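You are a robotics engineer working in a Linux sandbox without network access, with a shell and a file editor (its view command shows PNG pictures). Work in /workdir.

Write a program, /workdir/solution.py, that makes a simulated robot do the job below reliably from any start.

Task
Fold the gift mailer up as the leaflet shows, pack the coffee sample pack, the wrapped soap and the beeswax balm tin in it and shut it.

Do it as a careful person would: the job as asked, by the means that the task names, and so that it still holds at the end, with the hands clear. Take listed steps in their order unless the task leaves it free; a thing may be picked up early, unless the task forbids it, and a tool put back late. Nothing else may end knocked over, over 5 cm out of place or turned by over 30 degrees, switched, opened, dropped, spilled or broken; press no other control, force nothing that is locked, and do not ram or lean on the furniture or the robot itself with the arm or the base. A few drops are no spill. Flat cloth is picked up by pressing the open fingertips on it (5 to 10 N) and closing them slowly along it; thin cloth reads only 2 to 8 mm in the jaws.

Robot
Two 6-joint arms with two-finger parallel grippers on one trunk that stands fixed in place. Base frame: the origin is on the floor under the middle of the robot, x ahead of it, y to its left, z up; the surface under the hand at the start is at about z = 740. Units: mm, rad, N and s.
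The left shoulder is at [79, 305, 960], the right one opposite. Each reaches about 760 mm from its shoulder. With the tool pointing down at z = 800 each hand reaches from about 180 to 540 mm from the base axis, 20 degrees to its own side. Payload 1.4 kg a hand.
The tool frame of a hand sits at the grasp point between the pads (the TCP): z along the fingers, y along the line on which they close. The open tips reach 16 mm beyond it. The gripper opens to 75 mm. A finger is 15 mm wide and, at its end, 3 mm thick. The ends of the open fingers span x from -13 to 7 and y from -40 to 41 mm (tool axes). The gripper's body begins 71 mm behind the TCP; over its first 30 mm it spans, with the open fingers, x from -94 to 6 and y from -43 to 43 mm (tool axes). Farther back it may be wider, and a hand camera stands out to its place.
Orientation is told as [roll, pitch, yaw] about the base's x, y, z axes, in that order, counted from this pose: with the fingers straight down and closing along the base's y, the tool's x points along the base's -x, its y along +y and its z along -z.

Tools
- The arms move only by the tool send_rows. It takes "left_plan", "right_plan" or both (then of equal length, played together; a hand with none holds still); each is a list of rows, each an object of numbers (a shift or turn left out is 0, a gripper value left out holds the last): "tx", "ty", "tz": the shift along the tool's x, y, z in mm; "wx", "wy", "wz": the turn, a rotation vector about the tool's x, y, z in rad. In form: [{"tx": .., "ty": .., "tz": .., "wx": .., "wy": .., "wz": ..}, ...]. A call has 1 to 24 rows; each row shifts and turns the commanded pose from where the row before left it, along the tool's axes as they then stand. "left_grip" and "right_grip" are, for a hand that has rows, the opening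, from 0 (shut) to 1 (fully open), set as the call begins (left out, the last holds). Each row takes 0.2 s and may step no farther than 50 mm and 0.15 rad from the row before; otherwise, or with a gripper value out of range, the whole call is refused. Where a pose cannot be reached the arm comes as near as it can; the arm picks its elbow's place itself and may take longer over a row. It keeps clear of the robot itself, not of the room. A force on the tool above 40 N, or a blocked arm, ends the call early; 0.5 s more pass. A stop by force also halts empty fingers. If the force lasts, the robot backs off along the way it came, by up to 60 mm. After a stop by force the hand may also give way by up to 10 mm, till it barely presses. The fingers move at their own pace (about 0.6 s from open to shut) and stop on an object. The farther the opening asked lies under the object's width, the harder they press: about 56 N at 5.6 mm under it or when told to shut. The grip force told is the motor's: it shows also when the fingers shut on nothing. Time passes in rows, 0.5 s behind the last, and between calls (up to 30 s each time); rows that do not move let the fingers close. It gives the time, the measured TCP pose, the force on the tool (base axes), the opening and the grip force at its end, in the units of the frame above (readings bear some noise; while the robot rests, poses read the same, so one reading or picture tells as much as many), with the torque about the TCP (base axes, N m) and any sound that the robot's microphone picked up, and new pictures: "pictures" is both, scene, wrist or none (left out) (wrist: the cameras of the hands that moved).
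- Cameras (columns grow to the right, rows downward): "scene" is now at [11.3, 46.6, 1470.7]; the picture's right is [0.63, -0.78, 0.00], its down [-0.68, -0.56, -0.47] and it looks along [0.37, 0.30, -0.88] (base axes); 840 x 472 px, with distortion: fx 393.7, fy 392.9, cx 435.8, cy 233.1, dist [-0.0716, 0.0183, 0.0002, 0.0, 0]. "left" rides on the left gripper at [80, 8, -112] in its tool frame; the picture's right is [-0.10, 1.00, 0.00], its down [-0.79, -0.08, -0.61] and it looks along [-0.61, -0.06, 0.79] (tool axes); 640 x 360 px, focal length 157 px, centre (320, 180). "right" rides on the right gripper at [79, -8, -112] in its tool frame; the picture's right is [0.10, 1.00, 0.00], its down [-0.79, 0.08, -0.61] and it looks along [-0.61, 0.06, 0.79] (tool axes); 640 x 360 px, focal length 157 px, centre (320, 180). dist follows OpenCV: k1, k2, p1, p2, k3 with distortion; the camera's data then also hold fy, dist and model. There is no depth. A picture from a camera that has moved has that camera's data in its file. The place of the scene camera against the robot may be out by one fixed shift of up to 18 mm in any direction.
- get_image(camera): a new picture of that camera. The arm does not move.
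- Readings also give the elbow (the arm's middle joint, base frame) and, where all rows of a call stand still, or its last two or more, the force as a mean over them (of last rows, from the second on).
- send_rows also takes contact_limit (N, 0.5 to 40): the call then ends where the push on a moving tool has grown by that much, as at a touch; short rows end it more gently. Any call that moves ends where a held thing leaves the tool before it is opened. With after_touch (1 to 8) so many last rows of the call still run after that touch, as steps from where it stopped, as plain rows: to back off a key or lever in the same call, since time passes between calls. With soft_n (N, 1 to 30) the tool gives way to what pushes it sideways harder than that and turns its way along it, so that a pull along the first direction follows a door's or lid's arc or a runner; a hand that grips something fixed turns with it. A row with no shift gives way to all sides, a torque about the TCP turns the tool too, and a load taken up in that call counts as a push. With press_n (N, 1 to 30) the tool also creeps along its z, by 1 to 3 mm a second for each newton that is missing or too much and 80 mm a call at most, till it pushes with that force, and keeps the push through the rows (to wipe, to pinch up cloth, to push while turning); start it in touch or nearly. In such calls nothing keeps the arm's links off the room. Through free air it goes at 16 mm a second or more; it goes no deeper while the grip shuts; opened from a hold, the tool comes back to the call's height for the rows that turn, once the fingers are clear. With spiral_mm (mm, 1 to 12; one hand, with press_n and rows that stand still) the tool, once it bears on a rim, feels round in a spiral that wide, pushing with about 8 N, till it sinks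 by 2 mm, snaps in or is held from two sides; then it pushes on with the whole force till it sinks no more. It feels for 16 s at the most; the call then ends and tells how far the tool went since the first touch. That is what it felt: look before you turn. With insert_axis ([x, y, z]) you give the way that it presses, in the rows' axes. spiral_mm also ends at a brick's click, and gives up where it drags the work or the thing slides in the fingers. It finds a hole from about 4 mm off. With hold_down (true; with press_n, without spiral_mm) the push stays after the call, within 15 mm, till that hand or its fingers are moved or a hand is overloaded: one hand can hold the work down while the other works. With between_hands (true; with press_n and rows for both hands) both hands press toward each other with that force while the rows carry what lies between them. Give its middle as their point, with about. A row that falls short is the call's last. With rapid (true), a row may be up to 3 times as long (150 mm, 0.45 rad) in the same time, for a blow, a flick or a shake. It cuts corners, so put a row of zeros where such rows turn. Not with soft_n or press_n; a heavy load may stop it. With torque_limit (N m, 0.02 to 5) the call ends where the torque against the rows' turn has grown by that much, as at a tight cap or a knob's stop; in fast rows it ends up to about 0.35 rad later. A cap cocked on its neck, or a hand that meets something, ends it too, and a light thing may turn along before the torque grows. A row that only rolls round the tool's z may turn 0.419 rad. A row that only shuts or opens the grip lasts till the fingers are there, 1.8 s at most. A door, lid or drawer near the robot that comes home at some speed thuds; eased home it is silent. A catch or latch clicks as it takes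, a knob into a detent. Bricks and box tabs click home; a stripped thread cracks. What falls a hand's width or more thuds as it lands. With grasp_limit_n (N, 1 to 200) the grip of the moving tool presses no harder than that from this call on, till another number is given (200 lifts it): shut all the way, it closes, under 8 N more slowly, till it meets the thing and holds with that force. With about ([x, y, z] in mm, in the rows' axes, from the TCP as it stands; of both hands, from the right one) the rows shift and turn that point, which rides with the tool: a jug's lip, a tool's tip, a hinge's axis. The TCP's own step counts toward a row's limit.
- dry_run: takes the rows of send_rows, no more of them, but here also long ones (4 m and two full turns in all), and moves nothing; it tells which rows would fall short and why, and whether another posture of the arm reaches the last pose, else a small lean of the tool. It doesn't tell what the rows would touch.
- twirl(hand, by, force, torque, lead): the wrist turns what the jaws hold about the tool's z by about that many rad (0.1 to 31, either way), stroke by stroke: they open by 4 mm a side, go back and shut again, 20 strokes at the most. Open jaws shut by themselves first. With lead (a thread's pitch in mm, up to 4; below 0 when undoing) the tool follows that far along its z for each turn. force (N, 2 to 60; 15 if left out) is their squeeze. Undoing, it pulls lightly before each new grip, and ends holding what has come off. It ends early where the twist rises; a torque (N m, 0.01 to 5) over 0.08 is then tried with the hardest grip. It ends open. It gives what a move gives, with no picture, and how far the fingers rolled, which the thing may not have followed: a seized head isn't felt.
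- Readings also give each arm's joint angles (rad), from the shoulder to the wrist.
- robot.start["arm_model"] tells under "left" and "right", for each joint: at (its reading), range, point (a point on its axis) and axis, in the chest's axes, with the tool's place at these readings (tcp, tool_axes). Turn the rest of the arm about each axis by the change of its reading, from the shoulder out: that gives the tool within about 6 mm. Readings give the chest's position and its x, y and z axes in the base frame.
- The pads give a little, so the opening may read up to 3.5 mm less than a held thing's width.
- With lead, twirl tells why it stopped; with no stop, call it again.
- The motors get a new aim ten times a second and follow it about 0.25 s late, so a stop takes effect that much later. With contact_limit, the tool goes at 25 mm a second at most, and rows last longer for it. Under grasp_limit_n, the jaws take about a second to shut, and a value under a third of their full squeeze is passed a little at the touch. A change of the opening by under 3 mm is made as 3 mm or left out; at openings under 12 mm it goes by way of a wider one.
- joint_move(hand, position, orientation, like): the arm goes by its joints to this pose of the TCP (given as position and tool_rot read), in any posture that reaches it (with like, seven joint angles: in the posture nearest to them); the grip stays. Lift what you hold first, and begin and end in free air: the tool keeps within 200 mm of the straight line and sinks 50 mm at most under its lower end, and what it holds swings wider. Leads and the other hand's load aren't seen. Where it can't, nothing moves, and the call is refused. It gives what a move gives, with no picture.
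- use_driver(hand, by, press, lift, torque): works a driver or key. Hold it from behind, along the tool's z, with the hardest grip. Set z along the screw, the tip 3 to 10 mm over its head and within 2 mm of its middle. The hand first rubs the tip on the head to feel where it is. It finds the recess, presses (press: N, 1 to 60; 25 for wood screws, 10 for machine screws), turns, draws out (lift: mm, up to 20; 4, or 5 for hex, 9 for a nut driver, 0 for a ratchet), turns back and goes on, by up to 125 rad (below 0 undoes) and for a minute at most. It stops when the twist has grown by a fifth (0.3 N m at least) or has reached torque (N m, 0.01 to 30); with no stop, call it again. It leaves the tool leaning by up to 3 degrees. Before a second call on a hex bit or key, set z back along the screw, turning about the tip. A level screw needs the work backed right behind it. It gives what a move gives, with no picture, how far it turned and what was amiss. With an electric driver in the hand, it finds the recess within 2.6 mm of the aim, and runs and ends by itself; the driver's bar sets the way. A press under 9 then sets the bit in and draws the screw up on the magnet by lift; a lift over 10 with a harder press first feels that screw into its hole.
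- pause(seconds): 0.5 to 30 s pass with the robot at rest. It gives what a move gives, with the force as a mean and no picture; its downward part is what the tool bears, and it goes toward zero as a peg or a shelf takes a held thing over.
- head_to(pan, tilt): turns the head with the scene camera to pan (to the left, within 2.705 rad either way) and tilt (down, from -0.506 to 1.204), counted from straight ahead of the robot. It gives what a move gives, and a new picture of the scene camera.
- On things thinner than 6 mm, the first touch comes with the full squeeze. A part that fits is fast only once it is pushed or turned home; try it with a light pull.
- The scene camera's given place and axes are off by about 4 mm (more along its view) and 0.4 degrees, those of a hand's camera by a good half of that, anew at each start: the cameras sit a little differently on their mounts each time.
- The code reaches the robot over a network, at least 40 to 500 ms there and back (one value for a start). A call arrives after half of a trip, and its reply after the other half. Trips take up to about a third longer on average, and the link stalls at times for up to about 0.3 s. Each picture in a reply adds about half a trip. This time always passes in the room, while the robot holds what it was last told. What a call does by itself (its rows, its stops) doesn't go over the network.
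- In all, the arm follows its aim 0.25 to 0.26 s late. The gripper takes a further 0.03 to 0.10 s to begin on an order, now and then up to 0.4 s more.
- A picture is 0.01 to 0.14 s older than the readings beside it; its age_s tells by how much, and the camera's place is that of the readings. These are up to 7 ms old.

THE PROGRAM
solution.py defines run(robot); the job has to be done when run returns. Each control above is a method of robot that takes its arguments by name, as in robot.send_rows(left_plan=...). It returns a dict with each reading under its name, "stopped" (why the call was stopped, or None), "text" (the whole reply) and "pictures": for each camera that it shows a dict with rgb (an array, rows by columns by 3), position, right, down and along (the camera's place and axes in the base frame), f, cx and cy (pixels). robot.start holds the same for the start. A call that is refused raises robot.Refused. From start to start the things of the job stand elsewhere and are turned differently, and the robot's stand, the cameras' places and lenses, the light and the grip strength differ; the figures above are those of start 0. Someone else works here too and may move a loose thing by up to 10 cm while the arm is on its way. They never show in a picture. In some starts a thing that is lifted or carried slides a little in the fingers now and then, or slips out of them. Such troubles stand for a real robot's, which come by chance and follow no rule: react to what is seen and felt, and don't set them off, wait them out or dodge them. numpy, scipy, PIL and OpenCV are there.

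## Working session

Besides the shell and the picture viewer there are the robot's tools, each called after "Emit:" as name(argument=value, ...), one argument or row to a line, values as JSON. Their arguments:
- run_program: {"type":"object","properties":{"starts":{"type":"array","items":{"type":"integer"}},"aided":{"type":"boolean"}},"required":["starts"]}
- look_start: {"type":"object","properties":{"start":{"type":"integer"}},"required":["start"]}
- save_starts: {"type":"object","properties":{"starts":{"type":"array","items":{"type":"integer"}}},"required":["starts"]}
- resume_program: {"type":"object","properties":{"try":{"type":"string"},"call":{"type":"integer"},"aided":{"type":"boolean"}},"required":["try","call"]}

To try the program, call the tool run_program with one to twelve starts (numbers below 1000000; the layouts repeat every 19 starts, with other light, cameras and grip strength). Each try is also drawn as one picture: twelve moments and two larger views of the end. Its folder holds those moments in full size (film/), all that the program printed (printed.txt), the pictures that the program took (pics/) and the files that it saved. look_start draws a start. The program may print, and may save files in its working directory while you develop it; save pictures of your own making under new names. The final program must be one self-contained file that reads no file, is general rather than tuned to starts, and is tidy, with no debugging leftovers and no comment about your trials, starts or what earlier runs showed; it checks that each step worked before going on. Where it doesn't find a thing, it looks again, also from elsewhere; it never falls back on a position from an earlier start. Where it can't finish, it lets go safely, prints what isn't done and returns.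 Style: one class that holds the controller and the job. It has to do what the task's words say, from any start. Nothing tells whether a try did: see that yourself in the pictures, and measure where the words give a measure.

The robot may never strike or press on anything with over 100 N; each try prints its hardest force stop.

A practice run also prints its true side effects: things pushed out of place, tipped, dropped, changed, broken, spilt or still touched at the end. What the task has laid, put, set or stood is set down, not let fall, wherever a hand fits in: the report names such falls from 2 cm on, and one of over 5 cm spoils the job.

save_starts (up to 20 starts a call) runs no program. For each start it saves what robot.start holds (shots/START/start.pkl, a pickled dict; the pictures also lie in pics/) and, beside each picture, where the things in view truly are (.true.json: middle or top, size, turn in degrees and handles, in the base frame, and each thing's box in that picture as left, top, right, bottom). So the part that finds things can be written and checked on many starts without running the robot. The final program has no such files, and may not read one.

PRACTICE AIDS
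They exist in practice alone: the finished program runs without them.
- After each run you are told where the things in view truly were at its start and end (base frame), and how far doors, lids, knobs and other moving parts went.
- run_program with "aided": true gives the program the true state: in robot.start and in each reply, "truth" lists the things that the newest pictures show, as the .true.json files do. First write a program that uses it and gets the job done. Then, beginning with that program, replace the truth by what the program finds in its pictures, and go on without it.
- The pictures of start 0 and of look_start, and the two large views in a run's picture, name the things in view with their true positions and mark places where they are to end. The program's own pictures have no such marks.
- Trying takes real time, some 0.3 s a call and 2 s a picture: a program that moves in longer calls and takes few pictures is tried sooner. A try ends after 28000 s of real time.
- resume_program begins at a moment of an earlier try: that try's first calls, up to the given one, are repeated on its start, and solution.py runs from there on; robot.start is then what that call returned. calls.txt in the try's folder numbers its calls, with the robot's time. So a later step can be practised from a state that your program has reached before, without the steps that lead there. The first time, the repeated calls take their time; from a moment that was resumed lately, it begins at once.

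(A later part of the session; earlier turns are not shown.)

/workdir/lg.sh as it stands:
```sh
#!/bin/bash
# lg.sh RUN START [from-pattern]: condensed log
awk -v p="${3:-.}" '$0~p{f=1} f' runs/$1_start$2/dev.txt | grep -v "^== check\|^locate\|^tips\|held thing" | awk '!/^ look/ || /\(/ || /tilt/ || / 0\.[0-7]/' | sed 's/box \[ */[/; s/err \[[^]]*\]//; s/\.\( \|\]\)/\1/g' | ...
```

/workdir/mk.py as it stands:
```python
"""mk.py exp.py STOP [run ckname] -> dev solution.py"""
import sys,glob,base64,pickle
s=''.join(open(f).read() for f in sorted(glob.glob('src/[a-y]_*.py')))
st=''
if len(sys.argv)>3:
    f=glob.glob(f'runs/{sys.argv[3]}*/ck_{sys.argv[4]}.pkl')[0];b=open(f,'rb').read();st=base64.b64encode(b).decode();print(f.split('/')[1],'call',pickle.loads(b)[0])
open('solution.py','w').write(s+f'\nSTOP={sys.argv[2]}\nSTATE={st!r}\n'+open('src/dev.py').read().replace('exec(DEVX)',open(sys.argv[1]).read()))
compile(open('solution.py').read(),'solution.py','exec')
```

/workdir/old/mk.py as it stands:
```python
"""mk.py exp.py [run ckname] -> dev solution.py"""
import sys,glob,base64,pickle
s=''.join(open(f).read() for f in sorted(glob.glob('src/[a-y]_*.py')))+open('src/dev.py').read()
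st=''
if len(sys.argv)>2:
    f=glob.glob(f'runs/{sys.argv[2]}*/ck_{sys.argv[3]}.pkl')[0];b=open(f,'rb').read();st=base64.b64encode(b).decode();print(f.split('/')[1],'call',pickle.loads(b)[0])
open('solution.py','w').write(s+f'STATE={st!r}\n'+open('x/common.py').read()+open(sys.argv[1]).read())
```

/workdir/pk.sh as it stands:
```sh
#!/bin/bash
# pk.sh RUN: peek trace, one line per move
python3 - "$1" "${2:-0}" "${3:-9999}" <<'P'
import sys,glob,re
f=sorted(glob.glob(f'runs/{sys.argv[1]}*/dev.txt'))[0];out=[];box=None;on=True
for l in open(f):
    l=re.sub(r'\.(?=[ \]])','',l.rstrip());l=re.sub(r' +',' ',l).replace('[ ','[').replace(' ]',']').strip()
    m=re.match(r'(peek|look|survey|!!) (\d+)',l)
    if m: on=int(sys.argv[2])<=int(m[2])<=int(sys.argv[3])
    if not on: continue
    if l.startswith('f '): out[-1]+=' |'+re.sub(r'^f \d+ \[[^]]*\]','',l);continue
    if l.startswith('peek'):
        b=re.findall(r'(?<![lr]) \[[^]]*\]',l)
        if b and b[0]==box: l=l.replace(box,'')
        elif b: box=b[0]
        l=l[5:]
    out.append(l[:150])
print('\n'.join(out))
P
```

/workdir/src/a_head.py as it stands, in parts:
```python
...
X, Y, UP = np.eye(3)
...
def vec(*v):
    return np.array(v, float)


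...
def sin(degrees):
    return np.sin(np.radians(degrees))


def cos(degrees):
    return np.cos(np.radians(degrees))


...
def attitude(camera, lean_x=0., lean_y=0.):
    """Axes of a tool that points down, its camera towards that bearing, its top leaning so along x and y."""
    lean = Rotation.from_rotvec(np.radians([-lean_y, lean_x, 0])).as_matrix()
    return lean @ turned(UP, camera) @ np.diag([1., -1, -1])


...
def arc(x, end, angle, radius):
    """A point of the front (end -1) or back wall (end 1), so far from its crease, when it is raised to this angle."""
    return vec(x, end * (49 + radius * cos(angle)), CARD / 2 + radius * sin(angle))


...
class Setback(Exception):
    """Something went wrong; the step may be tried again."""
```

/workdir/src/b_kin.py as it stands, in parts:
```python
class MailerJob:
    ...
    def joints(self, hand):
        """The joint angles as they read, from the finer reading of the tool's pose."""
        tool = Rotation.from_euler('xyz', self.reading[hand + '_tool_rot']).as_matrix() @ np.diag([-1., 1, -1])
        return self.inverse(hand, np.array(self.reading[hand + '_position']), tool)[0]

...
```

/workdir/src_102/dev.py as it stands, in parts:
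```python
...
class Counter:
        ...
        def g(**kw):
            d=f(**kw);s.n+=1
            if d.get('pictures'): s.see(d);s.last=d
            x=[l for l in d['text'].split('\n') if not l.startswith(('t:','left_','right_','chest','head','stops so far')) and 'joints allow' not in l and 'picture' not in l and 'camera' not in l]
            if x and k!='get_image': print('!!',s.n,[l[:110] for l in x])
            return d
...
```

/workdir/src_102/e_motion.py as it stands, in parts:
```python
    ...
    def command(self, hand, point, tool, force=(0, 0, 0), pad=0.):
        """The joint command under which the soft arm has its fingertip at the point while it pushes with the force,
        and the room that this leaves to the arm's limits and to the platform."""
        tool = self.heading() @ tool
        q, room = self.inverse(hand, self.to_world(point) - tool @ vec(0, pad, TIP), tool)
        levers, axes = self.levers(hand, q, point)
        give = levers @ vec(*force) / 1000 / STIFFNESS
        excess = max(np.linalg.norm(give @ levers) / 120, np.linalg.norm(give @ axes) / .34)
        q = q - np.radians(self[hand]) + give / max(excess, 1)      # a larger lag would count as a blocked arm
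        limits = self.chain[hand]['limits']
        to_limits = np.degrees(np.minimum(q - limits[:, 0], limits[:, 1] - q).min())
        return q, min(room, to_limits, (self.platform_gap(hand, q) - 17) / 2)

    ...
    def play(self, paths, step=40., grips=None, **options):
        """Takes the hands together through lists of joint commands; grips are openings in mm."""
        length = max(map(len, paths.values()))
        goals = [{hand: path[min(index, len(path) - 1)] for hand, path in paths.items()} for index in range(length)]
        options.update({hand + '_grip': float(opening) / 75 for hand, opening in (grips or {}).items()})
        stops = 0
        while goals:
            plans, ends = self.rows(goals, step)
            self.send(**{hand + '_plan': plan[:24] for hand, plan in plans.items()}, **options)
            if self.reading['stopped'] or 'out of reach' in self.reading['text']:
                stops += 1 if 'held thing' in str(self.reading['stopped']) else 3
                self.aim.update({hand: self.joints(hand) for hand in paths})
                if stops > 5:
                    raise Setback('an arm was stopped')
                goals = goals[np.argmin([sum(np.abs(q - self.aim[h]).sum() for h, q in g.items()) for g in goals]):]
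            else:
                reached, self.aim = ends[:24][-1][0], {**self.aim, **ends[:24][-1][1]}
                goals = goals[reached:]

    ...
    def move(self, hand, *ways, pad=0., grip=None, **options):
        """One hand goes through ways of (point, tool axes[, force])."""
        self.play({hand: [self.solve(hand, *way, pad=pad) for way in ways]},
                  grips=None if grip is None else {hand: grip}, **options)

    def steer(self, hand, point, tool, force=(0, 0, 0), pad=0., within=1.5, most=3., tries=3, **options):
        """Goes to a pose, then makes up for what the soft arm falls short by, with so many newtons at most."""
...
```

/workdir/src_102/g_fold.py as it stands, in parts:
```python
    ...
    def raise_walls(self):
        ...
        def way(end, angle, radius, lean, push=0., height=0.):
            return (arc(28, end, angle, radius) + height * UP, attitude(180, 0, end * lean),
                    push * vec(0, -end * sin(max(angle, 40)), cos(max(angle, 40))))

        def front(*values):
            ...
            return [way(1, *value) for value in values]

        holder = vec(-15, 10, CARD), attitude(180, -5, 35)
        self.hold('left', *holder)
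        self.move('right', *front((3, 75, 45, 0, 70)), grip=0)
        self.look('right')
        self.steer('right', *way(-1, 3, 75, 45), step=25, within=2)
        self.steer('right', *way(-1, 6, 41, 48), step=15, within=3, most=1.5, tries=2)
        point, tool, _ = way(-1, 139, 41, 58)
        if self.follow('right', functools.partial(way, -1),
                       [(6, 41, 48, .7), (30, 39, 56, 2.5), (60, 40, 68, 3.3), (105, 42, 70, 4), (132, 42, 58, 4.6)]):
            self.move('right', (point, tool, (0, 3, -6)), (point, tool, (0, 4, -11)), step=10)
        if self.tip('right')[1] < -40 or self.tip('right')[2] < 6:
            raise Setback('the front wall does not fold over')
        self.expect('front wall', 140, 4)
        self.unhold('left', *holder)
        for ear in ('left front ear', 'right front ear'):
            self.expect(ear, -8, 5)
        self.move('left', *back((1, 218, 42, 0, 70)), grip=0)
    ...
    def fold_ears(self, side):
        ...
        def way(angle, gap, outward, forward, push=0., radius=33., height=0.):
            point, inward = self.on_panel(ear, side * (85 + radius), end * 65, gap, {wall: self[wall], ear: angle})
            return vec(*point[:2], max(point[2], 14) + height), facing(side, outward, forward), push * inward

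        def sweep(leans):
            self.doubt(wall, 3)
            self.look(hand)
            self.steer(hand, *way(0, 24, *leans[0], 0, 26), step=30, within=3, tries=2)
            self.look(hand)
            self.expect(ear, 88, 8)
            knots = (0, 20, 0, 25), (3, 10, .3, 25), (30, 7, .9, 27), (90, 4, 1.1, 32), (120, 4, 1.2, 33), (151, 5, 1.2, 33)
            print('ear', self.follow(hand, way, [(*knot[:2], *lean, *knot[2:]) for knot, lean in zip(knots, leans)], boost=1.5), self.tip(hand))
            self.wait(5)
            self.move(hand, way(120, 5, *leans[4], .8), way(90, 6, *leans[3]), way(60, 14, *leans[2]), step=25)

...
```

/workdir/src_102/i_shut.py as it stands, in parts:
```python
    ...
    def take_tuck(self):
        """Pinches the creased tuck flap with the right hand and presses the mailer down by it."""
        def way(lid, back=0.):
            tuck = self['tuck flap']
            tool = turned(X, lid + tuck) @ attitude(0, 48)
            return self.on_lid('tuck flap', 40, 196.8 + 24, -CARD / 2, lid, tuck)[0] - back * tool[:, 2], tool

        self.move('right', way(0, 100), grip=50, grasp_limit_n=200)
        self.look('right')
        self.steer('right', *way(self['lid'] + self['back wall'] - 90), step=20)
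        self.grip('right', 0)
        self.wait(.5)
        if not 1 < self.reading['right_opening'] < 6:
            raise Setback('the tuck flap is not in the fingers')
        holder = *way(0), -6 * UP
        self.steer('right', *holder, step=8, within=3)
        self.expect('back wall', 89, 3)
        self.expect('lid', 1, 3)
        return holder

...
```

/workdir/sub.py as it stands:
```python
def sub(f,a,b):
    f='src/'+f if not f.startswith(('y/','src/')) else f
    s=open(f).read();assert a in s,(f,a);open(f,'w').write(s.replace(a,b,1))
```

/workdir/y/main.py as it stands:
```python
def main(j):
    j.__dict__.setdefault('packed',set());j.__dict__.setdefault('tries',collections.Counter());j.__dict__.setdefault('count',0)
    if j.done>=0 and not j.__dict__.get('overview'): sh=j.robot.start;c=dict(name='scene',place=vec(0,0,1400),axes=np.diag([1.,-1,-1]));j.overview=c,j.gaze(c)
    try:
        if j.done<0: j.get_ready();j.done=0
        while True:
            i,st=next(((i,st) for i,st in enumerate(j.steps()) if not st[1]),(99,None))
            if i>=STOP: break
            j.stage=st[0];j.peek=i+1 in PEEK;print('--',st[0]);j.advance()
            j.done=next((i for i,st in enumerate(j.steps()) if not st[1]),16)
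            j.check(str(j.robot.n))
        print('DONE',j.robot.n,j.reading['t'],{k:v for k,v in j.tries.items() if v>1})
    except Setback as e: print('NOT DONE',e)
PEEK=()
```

```bash
cd /workdir; awk '/^-- raise the walls/{n++} n>=1&&n<=4' runs/104_start15/dev.txt | grep -v "^==" | tr -s ' ' | sed 's/\. / /g; s/\.\]/]/g' | cut -c1-110 | awk 'NR<=105'
```

```text
-- raise the walls
 look 63 l 1.00 box [358 177 1] err [-1 0.6 0.4] 
 look 67 r 1.00 box [358 177 1] err [-1.1 2.1 0.1] 
Could not raise the walls this time: the front wall does not fold over.
 survey 95 0.98 box [359 185 3] err [-0.4 1.8 0.4] fw=47 tf=25 
-- raise the walls
 look 97 l 0.99 box [359 185 3] err [-0.9 1.5 0.8] 
 look 101 r 0.99 box [359 185 3] err [-1 2.3 0.3] 
Could not raise the walls this time: the front wall does not fold over.
 survey 125 0.99 box [359 189 4] err [-0.9 2.8 0.8] fw=51 tf=25 
-- raise the walls
 look 127 l 1.00 box [359 189 4] err [-1.4 2.3 0.9] 
 look 131 r 0.99 box [359 189 4] err [-1.5 3 0.4] 
Could not raise the walls this time: the front wall does not fold over.
 survey 152 0.98 box [360 186 3] err [-0.4 3 0.8] fw=36 tf=25 
-- raise the walls
 look 154 l 1.00 box [360 186 3] err [-1.1 2.6 1.1] 
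 look 158 r 1.00 box [360 186 3] err [-1.1 3.3 0.5] 
 look 176 l 0.99 box [360 186 3] err [-1.3 0.6 0.8] lfe=-2(-6) rfe=-2(-6)
 survey 198 0.99 box [358 198 5] err [0.6 3 0.4] fw=83 bw=79 tf=25 
-- fold in the right ears
 look 201 l 0.99 box [358 198 4] err [0 2.7 1.2] 
 survey 212 0.99 box [411 183 -86] err [-0.5 4.4 0.4] tf=25 
 look 214 l 0.96 box [411 183 -87] err [-0.4 4.3 1.2] 
 look 218 r 0.99 box [411 183 -86] err [0.3 5.7 0.9] 
 look 220 r 0.99 box [411 183 -86] err [-0.3 6.6 1 ] 
ear True [ 59.5 -31.1 19.5]
 look 240 r 0.91 box [411 183 -86] err [1.6 7.9 1.3] fw=75(81)
 look 243 r 0.83 box [411 183 -86] err [0.2 8.7 1.3] fw=75(81)
ear True [60.2 31.9 21.7]
 survey 266 0.97 box [411 183 -86] err [-0.4 4.8 0.5] rfe=86(90) rbe=80 
-- fold in the left ears
 look 268 r 0.97 box [411 183 -86] err [-1.1 4.9 0.6] rfe=86(90)
 look 272 l 0.99 box [411 183 -86] err [-0.8 4.5 1.3] rfe=86(90)
!! 273 ['stopped in row 3 (left hand): the force on the tool passed its limit at 40 N (the readings are from a
 look 275 l 0.94 box [416 177 -87] err [-4.4 10.3 1 ] rfe=86(90)
ear True [-59.5 -32 22.8]
 look 294 l 0.93 box [ 441 140 -100] err [-1.4 3.3 0.5] lfe=2(88) rfe=86(90)
 look 297 l 0.95 box [ 441 140 -100] err [0.1 2.7 0.5] lfe=2(88) rfe=86(90)
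ear True [-62.1 37.7 27.3]
 survey 320 0.98 box [414 79 -88] err [1.3 4.7 0.8] fw=75 bw=74 tf=25 rfe=86(89) rbe=80 
-- fold in the left ears
 look 323 l 0.99 box [414 79 -88] err [-1.5 3.7 1.4] rfe=86(89)
 survey 333 0.99 box [413 178 -87] err [-2.7 6 0.8] rfe=86(89) rbe=80 
 look 335 r 0.99 box [413 178 -87] err [-2.5 5.8 1.1] rfe=86(89)
 look 339 l 0.98 box [413 178 -87] err [-2.9 5.9 1.5] rfe=86(89)
!! 340 ['stopped in row 3 (left hand): the force on the tool passed its limit at 40 N (the readings are from a
 look 342 l 1.00 box [415 177 -87] err [-4.5 6.6 1.3] rfe=86(89)
ear True [-60.3 -32.7 21.3]
 look 361 l 0.92 box [ 437 141 -104] err [-3.5 5.4 1 ] lfe=2(88) rfe=86(89)
 look 364 l 0.97 box [ 437 141 -103] err [-1.8 5.2 0.7] lfe=2(85) rfe=86(89)
ear True [-60.6 34.9 23.9]
 survey 393 0.99 box [411 94 -88] err [-1 5.8 1.1] fw=75 bw=79 tf=25 rfe=86(89) rbe=80 
-- fold in the left ears
 look 396 l 1.00 box [411 94 -88] err [-1.3 4.2 1.3] rfe=86(89)
 survey 406 0.99 box [409 177 -87] err [-2.1 6 0.6] tf=25 rfe=86(89) rbe=80 
 look 408 r 0.99 box [409 177 -88] err [-2.2 6 1.2] 
 look 412 l 0.99 box [409 177 -87] err [-2.8 6.4 1.5] 
 look 415 l 0.99 box [409 177 -88] err [-3.5 6 1.4] 
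ear True [-58.9 -32.2 21.5]
 look 435 l 0.98 box [409 177 -88] err [-3.1 5.5 1.1] fw=73(77)
 look 438 l 0.95 box [410 177 -88] err [-3.4 6.2 1.1] fw=73(77)
ear True [-62.1 33.8 24.8]
 survey 460 0.97 box [409 177 -87] err [-2.1 5.9 0.5] lfe=92 rfe=86 rbe=80 
-- roll the left side wall
 look 462 r 0.99 box [410 177 -88] err [-1.3 5.9 1.7] 
 look 472 l 1.00 box [411 175 -88] err [-2.3 6.7 1.4] l=0(4)
square [-28.4 -51.3 40.9]
 look 479 l 0.98 box [414 175 -88] err [-4.6 7.4 0.9] 
 look 488 l 0.98 box [410 174 -89] err [-3.9 7.4 0.6] lwt=6(-0) liw=5(-0)
!! 501 ['stopped in row 3 (left hand): the held thing left the tool; the commanded pose is now the measured on
!! 502 ['heard: click']
lock [-85.4 5.9 11.3] 9.4 5.5
 survey 513 0.98 box [410 176 -91] err [-2.2 7.4 0.9] tf=25 low=90 lwt=81(95) rfe=86 rbe=80 
-- roll the right side wall
 look 515 l 0.99 box [410 176 -92] err [-2.4 7.2 1.5] lwt=81(94) liw=98(95)
 look 523 r 0.99 box [409 177 -91] err [0.3 8.2 1.5] lwt=81(94) liw=98(95)
 look 529 r 0.89 box [410 177 -90] err [-2.4 9.2 1.5] lwt=81(94) liw=98(95) rwt=5(0) riw=4(0)
!! 542 ['stopped in row 3 (right hand): the held thing left the tool; the commanded pose is now the measured o
!! 543 ['heard: click']
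lock [83.4 6.3 5.6] 9.4 4.0
 survey 554 0.98 box [410 177 -90] err [-2.1 7.4 1.1] tf=25 low=90 lwt=81(94) liw=98(95) row=90 rwt=84 riw=95 
-- pack the coffee sample pack
 look 557 l 0.92 box [410 177 -90] err [-2 6.7 1.5] lwt=81(92)
 survey 567 0.96 box [406 87 -85] err [-0.4 6.5 1 ] fw=90 bw=90 tf=25 lwt=81(92) row=90 rwt=84 riw=95 
locate coffee sample pack scene 0.9 [268.9 27.1 25 ] 93.37678570895423
locate coffee sample pack right 0.85 [268.4 22.1 25 ] 93.37678570895423
grip right 36 [268.4 22.1 9.4] 43.6 21.2
 look 590 r s 0.96 box [406 87 -86] err [-1.6 7.3 1.1] lwt=81(90)
locate coffee sample pack scene 0.74 [-40.6 9.8 19.7] 93.58803924950723
 survey 603 0.95 box [406 87 -86] err [-0.6 6.5 1.3] fw=90 bw=90 tf=25 lwt=81(91) row=90 rwt=84 riw=95 
-- pack the wrapped soap
locate wrapped soap scene 0.87 [274.9 -57.3 25 ] 174.48745641524977
locate wrapped soap right 0.89 [280.4 -52.8 25 ] 186.48745641524977
Could not pack the wrapped soap this time: the wrapped soap has been moved.
 survey 616 0.95 box [406 87 -86] err [-0.6 6.8 1.3] fw=90 bw=90 tf=25 lwt=81(91) row=90 rwt=84 riw=95 
-- pack the wrapped soap
locate wrapped soap scene 0.0 [268.8 -82.7 25 ] 111.50450238387539
locate wrapped soap scene 0.86 [267 23.9 25 ] 183.50450238387538
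locate wrapped soap right 0.89 [273.5 29.3 25 ] 186.50450238387538
grip right 36 [273.5 29.3 8.4] 35.5 23.1
 look 638 r s 0.96 box [406 87 -86] err [-0.7 7 1.2] lwt=81(90)
locate wrapped soap scene 0.88 [52.2 9.8 19.7] 93.5967824377752
 survey 650 0.95 box [406 87 -86] err [-0.5 6.6 1.3] fw=90 bw=90 tf=25 lwt=81(90) row=90 rwt=84 riw=95 
-- pack the beeswax balm tin
```

```bash
cd /workdir && awk '($1>=64&&$1<=88)||($1>=102&&$1<=119)||($1>=159&&$1<=173)' runs/104_start15/trace.txt | tr -s ' ' | sed 's/\. / /g; s/\.\]/]/g; s/\[ /[/g' | awk '{print}' | sed 's/ 0.0 0.0 \[[^]]*\]//' | cut -c1-90; echo; for r in 104_start17 104_start3; do n=$(awk '/^-- raise the walls/{f=1} f&&/look .* r /{print $2; exit}' runs/$r/dev.txt); awk -v n=$n '$1>n&&$1<n+17' runs/$r/trace.txt | tr -s ' ' | sed 's/\. / /g; s/\.\]/]/g; s/\[ /[/g; s/ 0.0 0.0 \[[^]]*\]//' | cut -c1-90; echo; done
```

```text
64 l [-13 9 21] r [8 -232 238] [0.9, -0.5, 0.2]
65 l [-15 12 2] r [8 -232 238] [-0.2, 0.3, 0.9]
66 l [-15 11 2] r [29 -124 79] [-4.7, -0.4, 1.9]
68 l [-15 11 2] r [30 -124 8] [-0.8, -2.3, 2.0]
69 l [-15 11 2] r [28 -124 6] [-2.0, 0.2, 1.4]
70 l [-15 11 2] r [29 -91 6] [-3.2, -3.1, 2.7]
71 l [-15 11 2] r [30 -85 16] [1.0, 1.5, -2.2]
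72 l [-15 11 2] r [31 -79 26] [4.5, 1.3, -2.9]
73 l [-15 10 2] r [29 -75 30] [-3.7, -2.6, 0.0]
74 l [-15 11 2] r [28 -70 34] [-2.1, -2.4, -0.6]
75 l [-15 11 2] r [28 -68 35] [-2.9, -4.8, -1.9]
76 l [-15 11 2] r [28 -66 37] [-1.5, -4.0, -1.9]
77 l [-15 11 2] r [28 -64 39] [1.9, -3.6, -2.9]
78 l [-15 11 2] r [28 -60 42] [-0.1, -4.1, -2.5]
79 l [-15 11 2] r [28 -53 44] [-1.7, -5.2, 0.1]
80 l [-15 11 2] r [25 -47 43] [-2.3, -6.7, 1.2]
81 l [-15 11 2] r [26 -41 43] [-1.0, -5.4, 0.5]
82 l [-15 11 2] r [27 -36 36] [2.2, -2.5, -1.7]
83 l [-15 11 2] r [23 -39 18] [-3.2, -7.7, 1.1]
84 l [-15 13 2] r [26 -35 13] [-1.4, -9.5, 0.1]
85 l [-15 13 2] r [26 -37 0] [1.6, -5.8, 8.3]
86 l [-14 11 5] r [25 -37 -0] [0.0, -7.3, 8.7]
87 l [-22 50 68] r [25 -37 0] [0.0, -7.5, 9.2]
88 l [-21 51 187] r [25 -37 0] [0.5, -7.1, 9.2]
102 l [-15 11 1] r [29 -124 8] [-1.2, -0.9, 1.6]
103 l [-15 11 1] r [29 -124 6] [1.8, 1.1, 0.6]
104 l [-15 11 1] r [29 -92 7] [-0.9, -2.0, 0.5]
105 l [-16 11 1] r [32 -84 20] [5.0, 2.3, -2.6]
106 l [-15 11 1] r [28 -75 35] [1.2, 1.7, 0.0]
107 l [-15 11 1] r [27 -62 43] [2.3, 0.5, -0.5]
108 l [-15 11 1] r [27 -53 44] [-2.2, -3.4, 0.9]
109 l [-16 11 1] r [27 -47 40] [-1.0, -2.7, 1.6]
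110 l [-16 11 1] r [28 -42 41] [-0.3, -4.2, 1.5]
111 l [-16 11 1] r [28 -39 35] [3.3, -2.8, -3.9]
112 l [-16 11 1] r [25 -38 25] [-1.0, -5.2, -0.7]
113 l [-16 11 1] r [28 -37 20] [-0.9, -7.6, 0.1]
114 l [-15 13 1] r [28 -34 15] [-1.0, -8.2, 0.5]
115 l [-15 13 1] r [27 -38 -1] [1.4, -6.3, 10.2]
116 l [-15 12 5] r [27 -38 -1] [0.2, -7.3, 9.9]
117 l [-21 50 68] r [27 -38 -1] [0.1, -8.0, 9.7]
118 l [-22 50 188] r [27 -38 -1] [0.1, -7.5, 9.1]
119 l [-21 50 188] r [28 -38 1] [-0.8, -0.5, -0.5]
159 l [-15 11 1] r [29 -122 9] [4.5, 2.2, -1.9]
160 l [-15 11 1] r [27 -124 5] [-5.2, -3.0, 3.1]
161 l [-15 12 1] r [31 -92 8] [-3.9, -2.6, 2.4]
162 l [-15 11 1] r [27 -89 7] [-1.2, -0.7, 1.1]
163 l [-15 11 1] r [29 -83 19] [4.4, 2.8, -1.2]
164 l [-15 11 1] r [29 -76 34] [2.4, 1.3, -1.8]
165 l [-15 11 1] r [27 -64 45] [-3.7, -2.2, 0.6]
166 l [-15 11 1] r [30 -53 49] [-2.4, -4.8, 2.9]
167 l [-15 11 1] r [26 -45 35] [-2.4, -3.9, 1.6]
168 l [-15 12 1] r [28 -42 34] [-4.5, -7.9, 4.2]
169 l [-15 11 1] r [26 -39 31] [1.3, -4.2, -0.7]
170 l [-15 12 1] r [27 -35 29] [4.5, -2.3, -3.1]
171 l [-15 12 1] r [28 -25 31] [2.6, -3.1, -1.4]
172 l [-15 12 1] r [27 -22 29] [-1.8, -5.3, 1.2]
173 l [-15 12 1] r [27 -20 19] [-0.5, -2.7, 9.3]

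72 l [-23 13 1] r [32 -122 6] [-4.5, -2.6, 2.4]
73 l [-23 13 1] r [31 -125 6] [0.7, 0.1, -0.6]
74 l [-23 13 1] r [28 -124 5] [-1.1, 0.4, 0.9]
75 l [-23 14 1] r [33 -89 6] [-4.1, -2.9, 2.9]
76 l [-23 13 1] r [31 -89 6] [0.5, 0.3, -0.9]
77 l [-23 13 1] r [32 -85 11] [0.5, 0.3, -2.8]
78 l [-23 13 1] r [32 -80 20] [3.1, 1.7, -2.4]
79 l [-23 13 1] r [30 -78 27] [0.3, -0.9, -1.8]
80 l [-23 13 1] r [30 -75 29] [-0.1, -1.0, -2.0]
81 l [-23 13 1] r [29 -72 32] [-0.4, -2.1, -2.2]
82 l [-23 13 1] r [29 -70 34] [0.0, -2.3, -1.1]
83 l [-23 13 1] r [29 -66 36] [-1.7, -6.2, -1.1]
84 l [-23 13 1] r [29 -61 39] [-2.8, -6.0, 0.9]
85 l [-23 13 1] r [29 -57 41] [-3.2, -7.0, -0.4]
86 l [-23 13 1] r [28 -52 44] [0.0, -4.3, 0.4]
87 l [-23 13 1] r [28 -43 45] [-4.8, -6.9, 2.2]

116 l [-16 16 -1] r [29 -123 8] [2.1, 1.1, 1.2]
117 l [-16 16 -1] r [27 -124 6] [0.4, 0.6, 0.5]
118 l [-16 16 -1] r [28 -91 8] [-0.7, -0.9, 1.5]
119 l [-16 16 -1] r [29 -86 16] [0.3, -0.4, -0.5]
120 l [-16 16 -1] r [29 -81 23] [6.7, 1.9, -2.7]
121 l [-16 16 -1] r [29 -78 27] [4.4, -0.1, -2.3]
122 l [-16 16 -1] r [28 -75 30] [2.2, -1.7, -2.8]
123 l [-16 16 -1] r [28 -72 33] [2.0, -2.2, -1.4]
124 l [-16 16 -1] r [28 -69 34] [3.2, -3.6, -4.5]
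125 l [-16 16 -1] r [29 -67 36] [5.2, -1.5, -5.2]
126 l [-16 16 -1] r [28 -64 37] [2.0, -2.9, -1.2]
127 l [-16 16 -1] r [28 -59 40] [0.4, -4.3, -2.4]
128 l [-16 16 -1] r [26 -52 42] [-5.6, -7.6, 1.5]
129 l [-16 16 -1] r [25 -45 43] [-1.0, -5.2, 0.0]
130 l [-16 16 -1] r [27 -37 43] [5.1, -1.7, -2.2]
131 l [-16 16 -1] r [25 -31 34] [-4.4, -6.8, 3.4]
```

```bash
cd /workdir && python - <<'P'
from sub import sub
sub('e_motion.py','''        excess = max(np.linalg.norm(give @ levers) / 120, np.linalg.norm(give @ axes) / .34)
''','''        excess = max(np.linalg.norm(give @ levers) / np.clip(16 + 6 * np.linalg.norm(force), 50, 120),
                     np.linalg.norm(give @ axes) / .34)
''')
sub('e_motion.py','''        stops = 0
        while goals:
''','''        stops, held = 0, dict(self.aim)
        while goals:
''')
sub('e_motion.py','''                self.aim.update({hand: self.joints(hand) for hand in paths})
                if stops > 5:
                    raise Setback('an arm was stopped')
                goals = goals[np.argmin([sum(np.abs(q - self.aim[h]).sum() for h, q in g.items()) for g in goals]):]
''','''                self.aim.update({hand: self.joints(hand) for hand in goals[0]})
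                if stops > 5:
                    raise Setback('an arm was stopped')
                nearest = np.argmin([sum(np.abs(goal[hand] - self.aim[hand]).sum() for hand in paths) for goal in goals])
                goals = [{**held, **goal} for goal in goals[nearest:]]      # a stop slackens the resting hand, too
''')
sub('i_shut.py',"holder = *way(0), -6 * UP\n        self.steer('right', *holder, step=8, within=3)","holder = *way(0), -4.5 * UP\n        self.steer('right', *holder, step=8, within=3)")
sub('g_fold.py','''            return (arc(28, end, angle, radius) + height * UP, attitude(180, 0, end * lean),
                    push * vec(0, -end * sin(max(angle, 40)), cos(max(angle, 40))))
''','''            slant = np.interp(angle, (40, 70, 110, 140), (40, 70, 92, 130))     # the wall trails the fingertip's arc
            return arc(28, end, angle, radius) + height * UP, attitude(180, 0, end * lean), push * vec(0, -end * sin(slant), cos(slant))
''')
sub('g_fold.py','''[(6, 41, 48, .7), (30, 39, 56, 2.5), (60, 40, 68, 3.3), (105, 42, 70, 4), (132, 42, 58, 4.6)]):''','''[(6, 41, 48, .7), (30, 39, 56, 2.5), (60, 40, 68, 3.3), (100, 42, 74, 4), (118, 43, 72, 4.3),
                        (134, 43, 60, 4.6)]):''')
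sub('g_fold.py','''self.steer(hand, *way(0, 24, *leans[0], 0, 26), step=30, within=3, tries=2)''','''self.steer(hand, *way(0, 29 - 5 * end, *leans[0], 0, 26), step=25, within=3, tries=2)''')
P
grep -n "held thing" -r runs/104_start17/dev.txt | head -3; cat y/base.py y/main.py > y/run.py; python mk.py y/run.py 6 104_start15 61
```

```text
59:!! 294 ['stopped in row 2 (left hand): the held thing left the tool; the commanded pose is now the measured one']
68:!! 338 ['stopped in row 3 (right hand): the held thing left the tool; the commanded pose is now the measured one']
104_start15 call 61
```

```bash
cd /workdir && python - <<'P'
from sub import sub
sub('e_motion.py','for hand in goals[0]})\n                if stops','for hand in paths})\n                if stops')
P
python mk.py y/run.py 99 104_start15 61
```

```text
104_start15 call 61
```

Emit:
resume_program(
  try="104_start15",
  call=61,
  aided=true,
)

```text
start 15: the program ran to its end; ended at 989 s after 602 calls; force stops 0; side effects: none; picture: runs/106_start15/film.png
truly, at the start (base frame, mm): gift mailer middle [347.0, 152.0, 741.0], turned -101.0 degrees; coffee sample pack middle [457.0, -180.0, 756.0], turned -83.0 degrees; gift mailer inside top [351.0, 151.0, 743.0], turned -101.0 degrees; wrapped soap middle [371.0, -191.0, 756.0], turned -83.0 degrees; beeswax balm tin middle [298.0, -200.0, 756.0], turned -83.0 degrees; gift mailer right front ear middle [254.0, 62.0, 741.0], turned to -0.0 degrees (shut 90.0, open 0.0); gift mailer right outer wall middle [324.0, 39.0, 741.0], turned to -0.0 degrees (shut 90.0, open 0.0); gift mailer front wall middle [273.0, 167.0, 741.0], turned to 0.0 degrees (shut 90.0, open 0.0); gift mailer right wall top middle [319.0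, 10.0, 741.0], turned to -0.0 degrees (shut 90.0, open 0.0); goods board middle [383.0, -190.0, 744.0], turned -83.0 degrees; gift mailer right inner wall middle [313.0, -18.0, 741.0], turned to 0.0 degrees (shut 90.0, open 0.0); gift mailer right back ear middle [399.0, 34.0, 741.0], turned to 0.0 degrees (shut 90.0, open 0.0); gift mailer back wall middle [421.0, 138.0, 741.0], turned to -0.0 degrees (shut 90.0, open 0.0); gift mailer left front ear middle [294.0, 270.0, 741.0], turned to -0.0 degrees (shut 90.0, open 0.0); gift mailer left outer wall middle [369.0, 265.0, 741.0], turned to -0.0 degrees (shut 90.0, open 0.0); gift mailer right lid wing middle [475.0, 29.0, 741.0], turned to 0.0 degrees (shut 90.0, open 0.0)
truly, at the end (base frame, mm): gift mailer right wall top middle [407.0, 24.0, 795.0], turned to 81.5 degrees (shut 90.0, open 0.0); gift mailer right lid wing middle [407.0, 32.0, 773.0], turned to 88.9 degrees (shut 90.0, open 0.0); gift mailer right outer wall middle [407.0, 21.0, 768.0], turned to 89.5 degrees (shut 90.0, open 0.0); gift mailer right inner wall middle [406.0, 28.0, 770.0], turned to 97.7 degrees (shut 90.0, open 0.0); gift mailer lid middle [403.0, 110.0, 792.0], turned to 91.4 degrees (shut 90.0, open 0.0); goods board middle [383.0, -190.0, 744.0], turned -83.0 degrees; gift mailer front wall middle [353.0, 107.0, 768.0], turned to 89.2 degrees (shut 90.0, open 0.0); gift mailer back wall middle [451.0, 112.0, 768.0], turned to 91.3 degrees (shut 90.0, open 0.0); gift mailer left wall top middle [399.0, 195.0, 794.0], turned to 95.0 degrees (shut 90.0, open 0.0); gift mailer left outer wall middle [399.0, 198.0, 768.0], turned to 89.5 degrees (shut 90.0, open 0.0); gift mailer left lid wing middle [400.0, 187.0, 773.0],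 turned to 89.7 degrees (shut 90.0, open 0.0); gift mailer left inner wall middle [399.0, 191.0, 768.0], turned to 84.2 degrees (shut 90.0, open 0.0); checked napkin middle [527.0, 621.0, 765.0], its own corners [[496.0, 624.0, 741.0], [556.0, 548.0, 745.0], [602.0, 624.0, 779.0], [438.0, 653.0, 742.0]], 20% lying open; mailer leaflet middle [717.0, 46.0, 873.0], turned -108.0 degrees
truly, parts that move: gift mailer right front ear turns from 90 (shut) to 0 (open) degrees: -0 at the start, -6.7 to 146.5 on the way, 89.4 at the end; gift mailer right outer wall turns from 90 (shut) to 0 (open) degrees: -0 at the start, -0 to 90.5 on the way, 89.5 at the end; gift mailer front wall turns from 90 (shut) to 0 (open) degrees: 0 at the start, 0 to 139.4 on the way, 89.2 at the end; gift mailer right wall top turns from 90 (shut) to 0 (open) degrees: -0 at the start, -0 to 98.5 on the way, 81.5 at the end; gift mailer right inner wall turns from 90 (shut) to 0 (open) degrees: 0 at the start, 0 to 109.1 on the way, 97.7 at the end; gift mailer right back ear turns from 90 (shut) to 0 (open) degrees: 0 at the start, -5.7 to 139.4 on the way, 89.4 at the end; gift mailer back wall turns from 90 (shut) to 0 (open) degrees: -0 at the start, -0 to 138.5 on the way, 91.3 at the end; gift mailer left front ear turns from 90 (shut) to 0 (open) degrees: -0 at the start, -6.7 to 152.6 on the way, 89.4 at the end
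Could not raise the walls this time: the front wall does not fold over.
Could not pack the wrapped soap this time: the wrapped soap has been moved.
DONE 663 989.0 {'raise the walls': 2, 'pack the wrapped soap': 2}
```

```bash
cd /workdir && cat > tr.sh <<'E'
#!/bin/bash
# tr.sh RUN START a b: compact trace
awk -v a=$3 -v b=$4 '$1>=a&&$1<=b' runs/$1_start$2/trace.txt | tr -s ' ' | sed 's/\. / /g; s/\.\]/]/g; s/\[ /[/g; s/ 0.0 0.0 / /; s/,//g' | cut -c1-${5:-100}
E
chmod +x tr.sh; ./lg.sh 106 15 | head -12; ./tr.sh 106 15 76 112 | sed 's/ l \[[^]]*\]//; s/\] \[[^]]*\] \[/] [/'; grep "^   f" runs/106_start15/dev.txt | head -0; ./lg.sh 106 15 "right wing" | grep -v "^ look" | head -20
```

```text
-- raise the walls
 look 63 l 1.00 [358 177 1] 
 look 67 r 0.99 [358 177 1] 
Could not raise the walls this time: the front wall does not fold over.
 survey 96 0.99 [358 179 1] fw=57 tf=25 
-- raise the walls
 look 98 l 0.99 [358 179 2] 
 look 116 l 0.98 [358 179 1] lfe=-2(-6) rfe=-2(-7)
 survey 137 0.98 [356 194 4] fw=83 bw=79 tf=25 
-- fold in the right ears
 look 140 l 0.99 [355 194 4] 
 survey 150 1.00 [411 184 -86] tf=25 
76 r [28 -70 34] [-4.1 -3.3 1.2]
77 r [27 -68 36] [-4.2 -5.1 0.4]
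78 r [27 -64 39] [-0.4 -3.6 -2.4]
79 r [27 -61 41] [-2.5 -4.9 -0.2]
80 r [27 -55 44] [-2.1 -4.6 -1.6]
81 r [29 -48 45] [-0.4 -4.5 -1.0]
82 r [29 -41 47] [-4.1 -6.8 4.0]
83 r [29 -32 46] [-2.5 -5.2 0.7]
84 r [25 -29 34] [-3.5 -6.5 4.4]
85 r [28 -30 21] [0.4 -5.4 1.2]
86 r [25 -40 -1] [0.5 -8.0 10.9]
87 r [25 -40 -1] [-0.7 -10.0 10.0]
88 r [25 -40 -1] [-0.4 -9.5 10.4]
89 r [25 -40 -1] [0.6 -8.5 10.0]
90 r [26 -40 1] [0.1 -0.2 -1.0]
91 r [26 -96 49] [1.6 1.3 -0.4]
92 r [25 -97 186] [-0.8 0.2 -1.7]
93 r [12 -236 234] [-1.1 -2.3 -3.6]
97 r [8 -237 235] [0.3 -0.3 0.0]
99 r [8 -236 235] [0.7 0.1 -0.5]
100 r [8 -236 235] [0.8 1.1 0.8]
101 r [28 -123 79] [-4.9 -2.2 1.4]
103 r [28 -123 9] [-1.0 -1.4 1.9]
104 r [28 -125 5] [1.0 0.9 -0.4]
105 r [28 -92 7] [-2.8 -2.1 1.0]
106 r [30 -83 20] [1.7 1.4 -0.2]
107 r [29 -73 40] [0.5 -0.6 -0.1]
108 r [29 -58 49] [-0.5 -1.3 0.5]
109 r [27 -45 48] [-1.6 -3.1 1.5]
110 r [27 -33 48] [2.1 -2.3 2.6]
111 r [27 -26 38] [-3.9 -5.7 1.8]
112 r [27 -26 25] [-1.4 -5.6 1.5]
-- fold in the right wing
wing True
 survey 548 0.96 [412 98 -87] fw=90 bw=90 l=2 tf=25 lwt=83(89) rlw=89(85) row=90 rwt=82 riw=98 
-- crease the tuck flap
tuck True
 survey 583 0.97 [408 100 -88] fw=90 bw=90 l=3 tf=73 lwt=83(89) rlw=89(86) row=90 rwt=82 riw=98 
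-- fold in the left wing
wing True
 survey 620 0.97 [404 104 -88] fw=90 bw=90 tf=70 llw=90 lwt=83(89) rlw=89(86) row=90 rwt=82 riw=98 
-- shut the lid
down True [ 3.2 -24.2 54.3]
 survey 663 0.96 fw=89 bw=91 l=91 llw=90 low=90 lwt=95(89) liw=84(100) rlw=89(85) row=90 rwt=82 riw=98 
DONE 663 989.0 {'raise the walls': 2, 'pack the wrapped soap': 2}
```

```bash
cd /workdir && python - <<'P'
from sub import sub
sub('g_fold.py','np.interp(angle, (40, 70, 110, 140), (40, 70, 92, 130))','np.interp(angle, (40, 70, 110, 134, 140), (40, 70, 92, 112, 130))')
sub('g_fold.py','point, tool, _ = way(-1, 139, 41, 58)','point, tool, _ = way(-1, 141, 45, 60)')
sub('g_fold.py','''(100, 42, 74, 4), (118, 43, 72, 4.3),
                        (134, 43, 60, 4.6)]):
            self.move('right', (point, tool, (0, 3, -6)), (point, tool, (0, 4, -11)), step=10)''','''(100, 41, 74, 4), (118, 42, 74, 4.5),
                        (134, 46, 66, 5)]):
            self.move('right', *[(point, tool, (0, *force)) for force in ((6, -3.5), (6, -7), (4.5, -11))], step=10)''')
P
sed -i 's/^PEEK=.*/PEEK=(4,)/' y/main.py; cat y/base.py y/main.py > y/run.py; python mk.py y/run.py 4 104_start15 61
```

```text
104_start15 call 61
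```

Emit:
resume_program(
  try="104_start15",
  call=61,
  aided=true,
)

```text
start 15: the program ran to its end; ended at 174 s after 90 calls; force stops 0; side effects: none; picture: runs/107_start15/film.png
truly, at the start (base frame, mm): gift mailer middle [347.0, 152.0, 741.0], turned -101.0 degrees; coffee sample pack middle [457.0, -180.0, 756.0], turned -83.0 degrees; gift mailer inside top [351.0, 151.0, 743.0], turned -101.0 degrees; wrapped soap middle [371.0, -191.0, 756.0], turned -83.0 degrees; beeswax balm tin middle [298.0, -200.0, 756.0], turned -83.0 degrees; gift mailer right front ear middle [254.0, 62.0, 741.0], turned to -0.0 degrees (shut 90.0, open 0.0); gift mailer right outer wall middle [324.0, 39.0, 741.0], turned to -0.0 degrees (shut 90.0, open 0.0); gift mailer front wall middle [273.0, 167.0, 741.0], turned to 0.0 degrees (shut 90.0, open 0.0); gift mailer right wall top middle [319.0, 10.0, 741.0], turned to -0.0 degrees (shut 90.0, open 0.0); goods board middle [383.0, -190.0, 744.0], turned -83.0 degrees; gift mailer right inner wall middle [313.0, -18.0, 741.0], turned to 0.0 degrees (shut 90.0, open 0.0); gift mailer right back ear middle [399.0, 34.0, 741.0], turned to 0.0 degrees (shut 90.0, open 0.0); gift mailer back wall middle [421.0, 138.0, 741.0], turned to -0.0 degrees (shut 90.0, open 0.0); gift mailer left front ear middle [294.0, 270.0, 741.0], turned to -0.0 degrees (shut 90.0, open 0.0); gift mailer left outer wall middle [369.0, 265.0, 741.0], turned to -0.0 degrees (shut 90.0, open 0.0); gift mailer right lid wing middle [475.0, 29.0, 741.0], turned to 0.0 degrees (shut 90.0, open 0.0)
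truly, at the end (base frame, mm): gift mailer middle [357.0, 185.0, 741.0], turned 2.0 degrees; coffee sample pack middle [457.0, -180.0, 756.0], turned -83.0 degrees; gift mailer inside top [357.0, 189.0, 743.0], turned 2.0 degrees; wrapped soap middle [371.0, -191.0, 756.0], turned -83.0 degrees; beeswax balm tin middle [298.0, -200.0, 756.0], turned -83.0 degrees; gift mailer tuck flap middle [355.0, 257.0, 909.0], turned to 24.1 degrees (shut 90.0, open 0.0); gift mailer lid middle [355.0, 253.0, 840.0], turned to 0.5 degrees (shut 90.0, open 0.0); gift mailer right lid wing middle [451.0, 256.0, 841.0], turned to 0.0 degrees (shut 90.0, open 0.0); gift mailer left lid wing middle [259.0, 250.0, 840.0], turned to 0.1 degrees (shut 90.0, open 0.0); goods board middle [383.0, -190.0, 744.0], turned -83.0 degrees; gift mailer back wall middle [356.0, 239.0, 768.0], turned to 78.7 degrees (shut 90.0, open 0.0); gift mailer front wall middle [359.0, 134.0, 768.0], turned to 85.4 degrees (shut 90.0, open 0.0); gift mailer right back ear middle [462.0, 243.0, 766.0], turned to -1.1 degrees (shut 90.0, open 0.0); gift mailer right front ear middle [465.0, 137.0, 766.0], turned to -0.7 degrees (shut 90.0, open 0.0); gift mailer left front ear middle [253.0, 130.0, 766.0], turned to -0.7 degrees (shut 90.0, open 0.0); gift mailer left back ear middle [250.0, 236.0, 766.0], turned to -1.1 degrees (shut 90.0, open 0.0)
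truly, parts that move: gift mailer right front ear turns from 90 (shut) to 0 (open) degrees: -0 at the start, -13.7 to -0 on the way, -0.7 at the end; gift mailer right outer wall turns from 90 (shut) to 0 (open) degrees: -0 at the start, -0 to 0.1 on the way, 0 at the end; gift mailer front wall turns from 90 (shut) to 0 (open) degrees: 0 at the start, 0 to 142.9 on the way, 85.4 at the end; gift mailer right wall top turns from 90 (shut) to 0 (open) degrees: -0 at the start, -0 to -0 on the way, -0 at the end; gift mailer right inner wall turns from 90 (shut) to 0 (open) degrees: 0 at the start, 0 to 0 on the way, 0 at the end; gift mailer right back ear turns from 90 (shut) to 0 (open) degrees: 0 at the start, -3.9 to 0 on the way, -1.1 at the end; gift mailer back wall turns from 90 (shut) to 0 (open) degrees: -0 at the start, -0 to 137.4 on the way, 78.7 at the end; gift mailer left front ear turns from 90 (shut) to 0 (open) degrees: -0 at the start, -13.7 to -0 on the way, -0.7 at the end
DONE 151 173.3 {}
```

```bash
cd /workdir && ./pk.sh 107 70 175 | cut -c1-110 | grep -v "^look"
```

```text
-- raise the walls
70 r [29 -124 78] [358 177 1] fw=25
73 r [30 -124 9] fw=25
75 r [29 -124 5] fw=25
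77 r [29 -90 7] fw=25
79 r [30 -84 16] fw=27
81 r [28 -78 25] fw=36
83 r [28 -75 30] fw=41
85 r [29 -73 32] fw=47
87 r [28 -69 35] fw=50
89 r [28 -67 36] fw=52
91 r [28 -65 38] fw=56
93 r [28 -60 41] fw=63
95 r [27 -53 44] fw=72
97 r [29 -46 46] fw=80
99 r [28 -38 46] fw=90
101 r [28 -30 46] fw=100
103 r [28 -22 42] fw=112
105 r [27 -12 37] fw=128
107 r [27 -8 29] fw=137 lfe=-5 rfe=-5
109 l [-15 -60 171] fw=139 lfe=-7 rfe=-7
111 l [29 268 76] fw=140 tf=25 lfe=-7 rfe=-7
114 l [29 265 7] fw=140 tf=25 lfe=-7 rfe=-7
116 l [28 268 6] fw=140 tf=25 lfe=-7 rfe=-7
118 l [28 108 157] fw=140 bw=57 l=14 tf=33 lfe=-8 rfe=-8
121 l [28 218 11] fw=140 bw=27 l=2 tf=26 lfe=-8 rfe=-8
123 l [36 105 27] [359 173 -1] fw=142 bw=36 l=7 tf=26 lfe=-11 rfe=-11
125 l [32 83 43] fw=142 bw=51 tf=26 lfe=-12 rfe=-12
127 l [32 80 42] fw=142 bw=52 tf=26 lfe=-13 rfe=-13
129 l [32 71 47] fw=143 bw=63 tf=26 lfe=-13 rfe=-13
131 l [31 58 52] fw=143 bw=78 tf=26 lfe=-13 rfe=-13
133 l [28 46 43] fw=143 bw=93 tf=26 lfe=-13 rfe=-13
135 l [27 39 41] fw=143 bw=103 tf=26 lfe=-13 rfe=-13
137 l [28 28 41] fw=143 bw=117 tf=26 lfe=-13 rfe=-13
139 l [28 19 35] fw=143 bw=131 tf=26 lfe=-13 rfe=-13
141 l [29 15 32] fw=143 bw=137 tf=24 lfe=-14 rfe=-14 rbe=-2
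144 l [28 132 86] fw=143 bw=80 tf=24 lfe=-14 rfe=-14
146 r [29 -94 99] [357 185 2] fw=85 bw=79 tf=24
148 l [20 263 237] r [12 -234 234] fw=85 bw=79 tf=24
survey 151 0.99 box [357 185 2] err [0.8 2.4 0.4] fw=85 bw=79 tf=24
== checkpoint 151 151 box [357 185 2] err [0.8 2.4 0.4] fw=85 bw=79 tf=24
DONE 151 173.3 {}
```

```bash
cd /workdir && python - <<'P'
from sub import sub
sub('g_fold.py','point, tool, _ = way(-1, 141, 45, 60)','point, tool, _ = way(-1, 141, 44, 60)')
sub('g_fold.py','((6, -3.5), (6, -7), (4.5, -11))','((5.5, -4.5), (6, -7), (4.5, -11))')
P
sed -i 's/^PEEK=.*/PEEK=()/' y/main.py; cat y/base.py y/main.py > y/run.py
grep -n "put the board back" -A3 runs/104_start18/dev.txt | head -12 | cut -c1-120; n=$(awk '/put the board back/{c++} c==2&&/look/{print $2;exit}' runs/104_start18/dev.txt); echo $n; python t37.py 104 18 $n $((n+12)) | cut -c1-140; ./tr.sh 104 18 $n $((n+12)); cat t41.py
```

```text
138:-- put the board back
139- look 692 l r 0.98  lwt=95(86) liw=84(102)
140- survey 719 0.99  fw=89 l=91 low=90 lwt=95(86) liw=84(102) rlw=89 row=90 rwt=81 riw=98 
141-== checkpoint 719 719  fw=89 l=91 low=90 lwt=95(86) liw=84(102) rlw=89 row=90 rwt=81 riw=98
142:-- put the board back
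143- look 724 l r 0.98  lwt=95(86) liw=84(102)
144- survey 751 0.99  fw=89 bw=91 l=91 llw=92 low=90 lwt=95(86) liw=84(102) rlw=89 row=90 rwt=81 riw=98 
145-== checkpoint 751 751  fw=89 bw=91 l=91 llw=92 low=90 lwt=95(86) liw=84(102) rlw=89 row=90 rwt=81 riw=98
146:-- put the board back
147- look 756 l r 0.98  lwt=95(87) liw=84(102)
148- survey 783 0.99  fw=89 l=91 llw=92 low=90 lwt=95(87) liw=84(102) rlw=89 row=90 rwt=81 riw=98 
149-== checkpoint 783 783  fw=89 l=91 llw=92 low=90 lwt=95(87) liw=84(102) rlw=89 row=90 rwt=81 riw=98
724
725 right [ 523. -175.  180.] q [ -3. -13. 124.  64.  78. -66.] room 24 plat 97 3 [ 236. -283.  944.]
725 right [ 523. -175.   60.] q [ -3.  -1. 144.  32.  78. -66.] room 18 plat 53 5 [ 215. -301.  876.]
726 right [ 523. -175.   15.] q [ -3.   9. 148.  18.  78. -66.] room 18 plat 53 5 [ 215. -301.  830.]
727 right [ 523. -175.   15.] q [ -3.   9. 148.  17.  77. -66.] room 18 plat 54 5 [ 216. -301.  828.]
728 right [ 523. -175.   15.] q [ -3.   9. 148.  17.  77. -66.] room 19 plat 54 5 [ 216. -301.  828.]
729 right [ 523. -175.    7.] q [ -3.  11. 149.  15.  78. -66.] room 18 plat 53 5 [ 215. -301.  822.]
729 right [ 523. -175.    7.] q [ -3.  11. 149.  15.  78. -66.] room 16 plat 49 5 [ 211. -301.  820.]
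730 right [ 517. -171.    7.] q [ -1.  11. 148.  14.  75. -64.] room 23 plat 63 5 [ 225. -289.  821.]
731 right [ 510. -168.    7.] q [  1.  12. 147.  13.  76. -62.] room 24 plat 66 5 [ 228. -283.  820.]
732 right [ 503. -164.    7.] q [  3.  13. 147.  13.  76. -60.] room 26 plat 69 5 [ 231. -276.  820.]
733 right [ 496. -160.    7.] q [  5.  13. 146.  13.  77. -58.] room 28 plat 72 5 [ 234. -268.  820.]
734 right [ 489. -156.    7.] q [  6.  14. 145.  13.  77. -57.] room 29 plat 76 5 [ 238. -262.  820.]
735 right [ 482. -152.    7.] q [  8.  15. 144.  13.  77. -55.] room 30 plat 79 5 [ 241. -255.  820.]
736 right [ 476. -148.    7.] q [  9.  15. 143.  13.  77. -54.] room 31 plat 82 5 [ 244. -248.  820.]
[410. 222. -86.] [-2.  1.  0.  2. -1.  2.] [ 1. -0.  1. -0.  1. -0.]
725 l [-329 -166 255] r [726 -236 266] 0.0 71.9 [-0.1 0.6 0.4] [2.4 -1.9 1.6]
726 l [-329 -166 255] r [528 -181 68] 0.0 71.9 [0.7 1.1 0.5] [0.9 0.0 1.7]
727 l [-329 -166 255] r [529 -183 24] 0.0 71.9 [1.5 1.0 1.2] [0.0 1.0 1.2]
728 l [-329 -166 255] r [528 -182 22] 0.0 71.9 [1.8 1.0 0.5] [-1.3 -0.4 0.7]
729 l [-329 -166 255] r [528 -183 21] 0.0 71.9 [1.1 0.2 0.6] [-0.5 0.4 0.2]
730 l [-329 -166 255] r [528 -189 6] 0.0 71.9 [0.7 1.4 0.7] [-1.3 0.4 1.4]
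731 l [-328 -166 255] r [515 -173 13] 0.0 71.9 [0.5 1.1 1.0] [-0.2 -0.6 -1.1]
732 l [-328 -166 255] r [508 -169 12] 0.0 71.9 [0.8 1.0 0.1] [-1.2 0.3 0.7]
733 l [-328 -166 255] r [501 -165 13] 0.0 71.9 [0.9 0.6 0.5] [-1.9 -1.5 0.8]
734 l [-328 -166 255] r [494 -162 12] 0.0 71.9 [0.4 0.9 -0.3] [-0.4 -1.6 1.0]
735 l [-328 -166 255] r [487 -159 11] 0.0 71.9 [1.7 1.1 0.6] [-1.4 -0.8 0.0]
736 l [-328 -166 255] r [481 -154 11] 0.0 71.9 [0.9 0.9 -0.2] [-0.9 -1.3 -2.5]
from tk import *
from t20 import layout
class Got(Exception): pass
def first(r,s):
    L=load(r,s);e=[e for e in L if e['name']=='scene'][0];j=job(s);C=j.covariance.copy()
    sh=restore(e,j)[1];j.state[:]=0;j.covariance=C;j.park=j.look=j.turn_head=lambda *a:None;j.shoot=lambda n:sh;j.get_ready();return j,L,sh
for r,s in [('103',0),('103',11),('103',18)]:
    t=time.time();j,L,sh=first(r,s)
    def sb(d): import sys;print('  plan',sys._getframe(1).f_locals['shift']);raise Got(d)
    j.shove_board=sb
    try: j.make_room();d=0
    except Got as g: d=g.args[0]
    print(s,j['box'],'first',d,'board',np.round(j.board[0]),round(time.time()-t,1))
    print('  clutter cells',(j.free['clutter']<0).sum())
```

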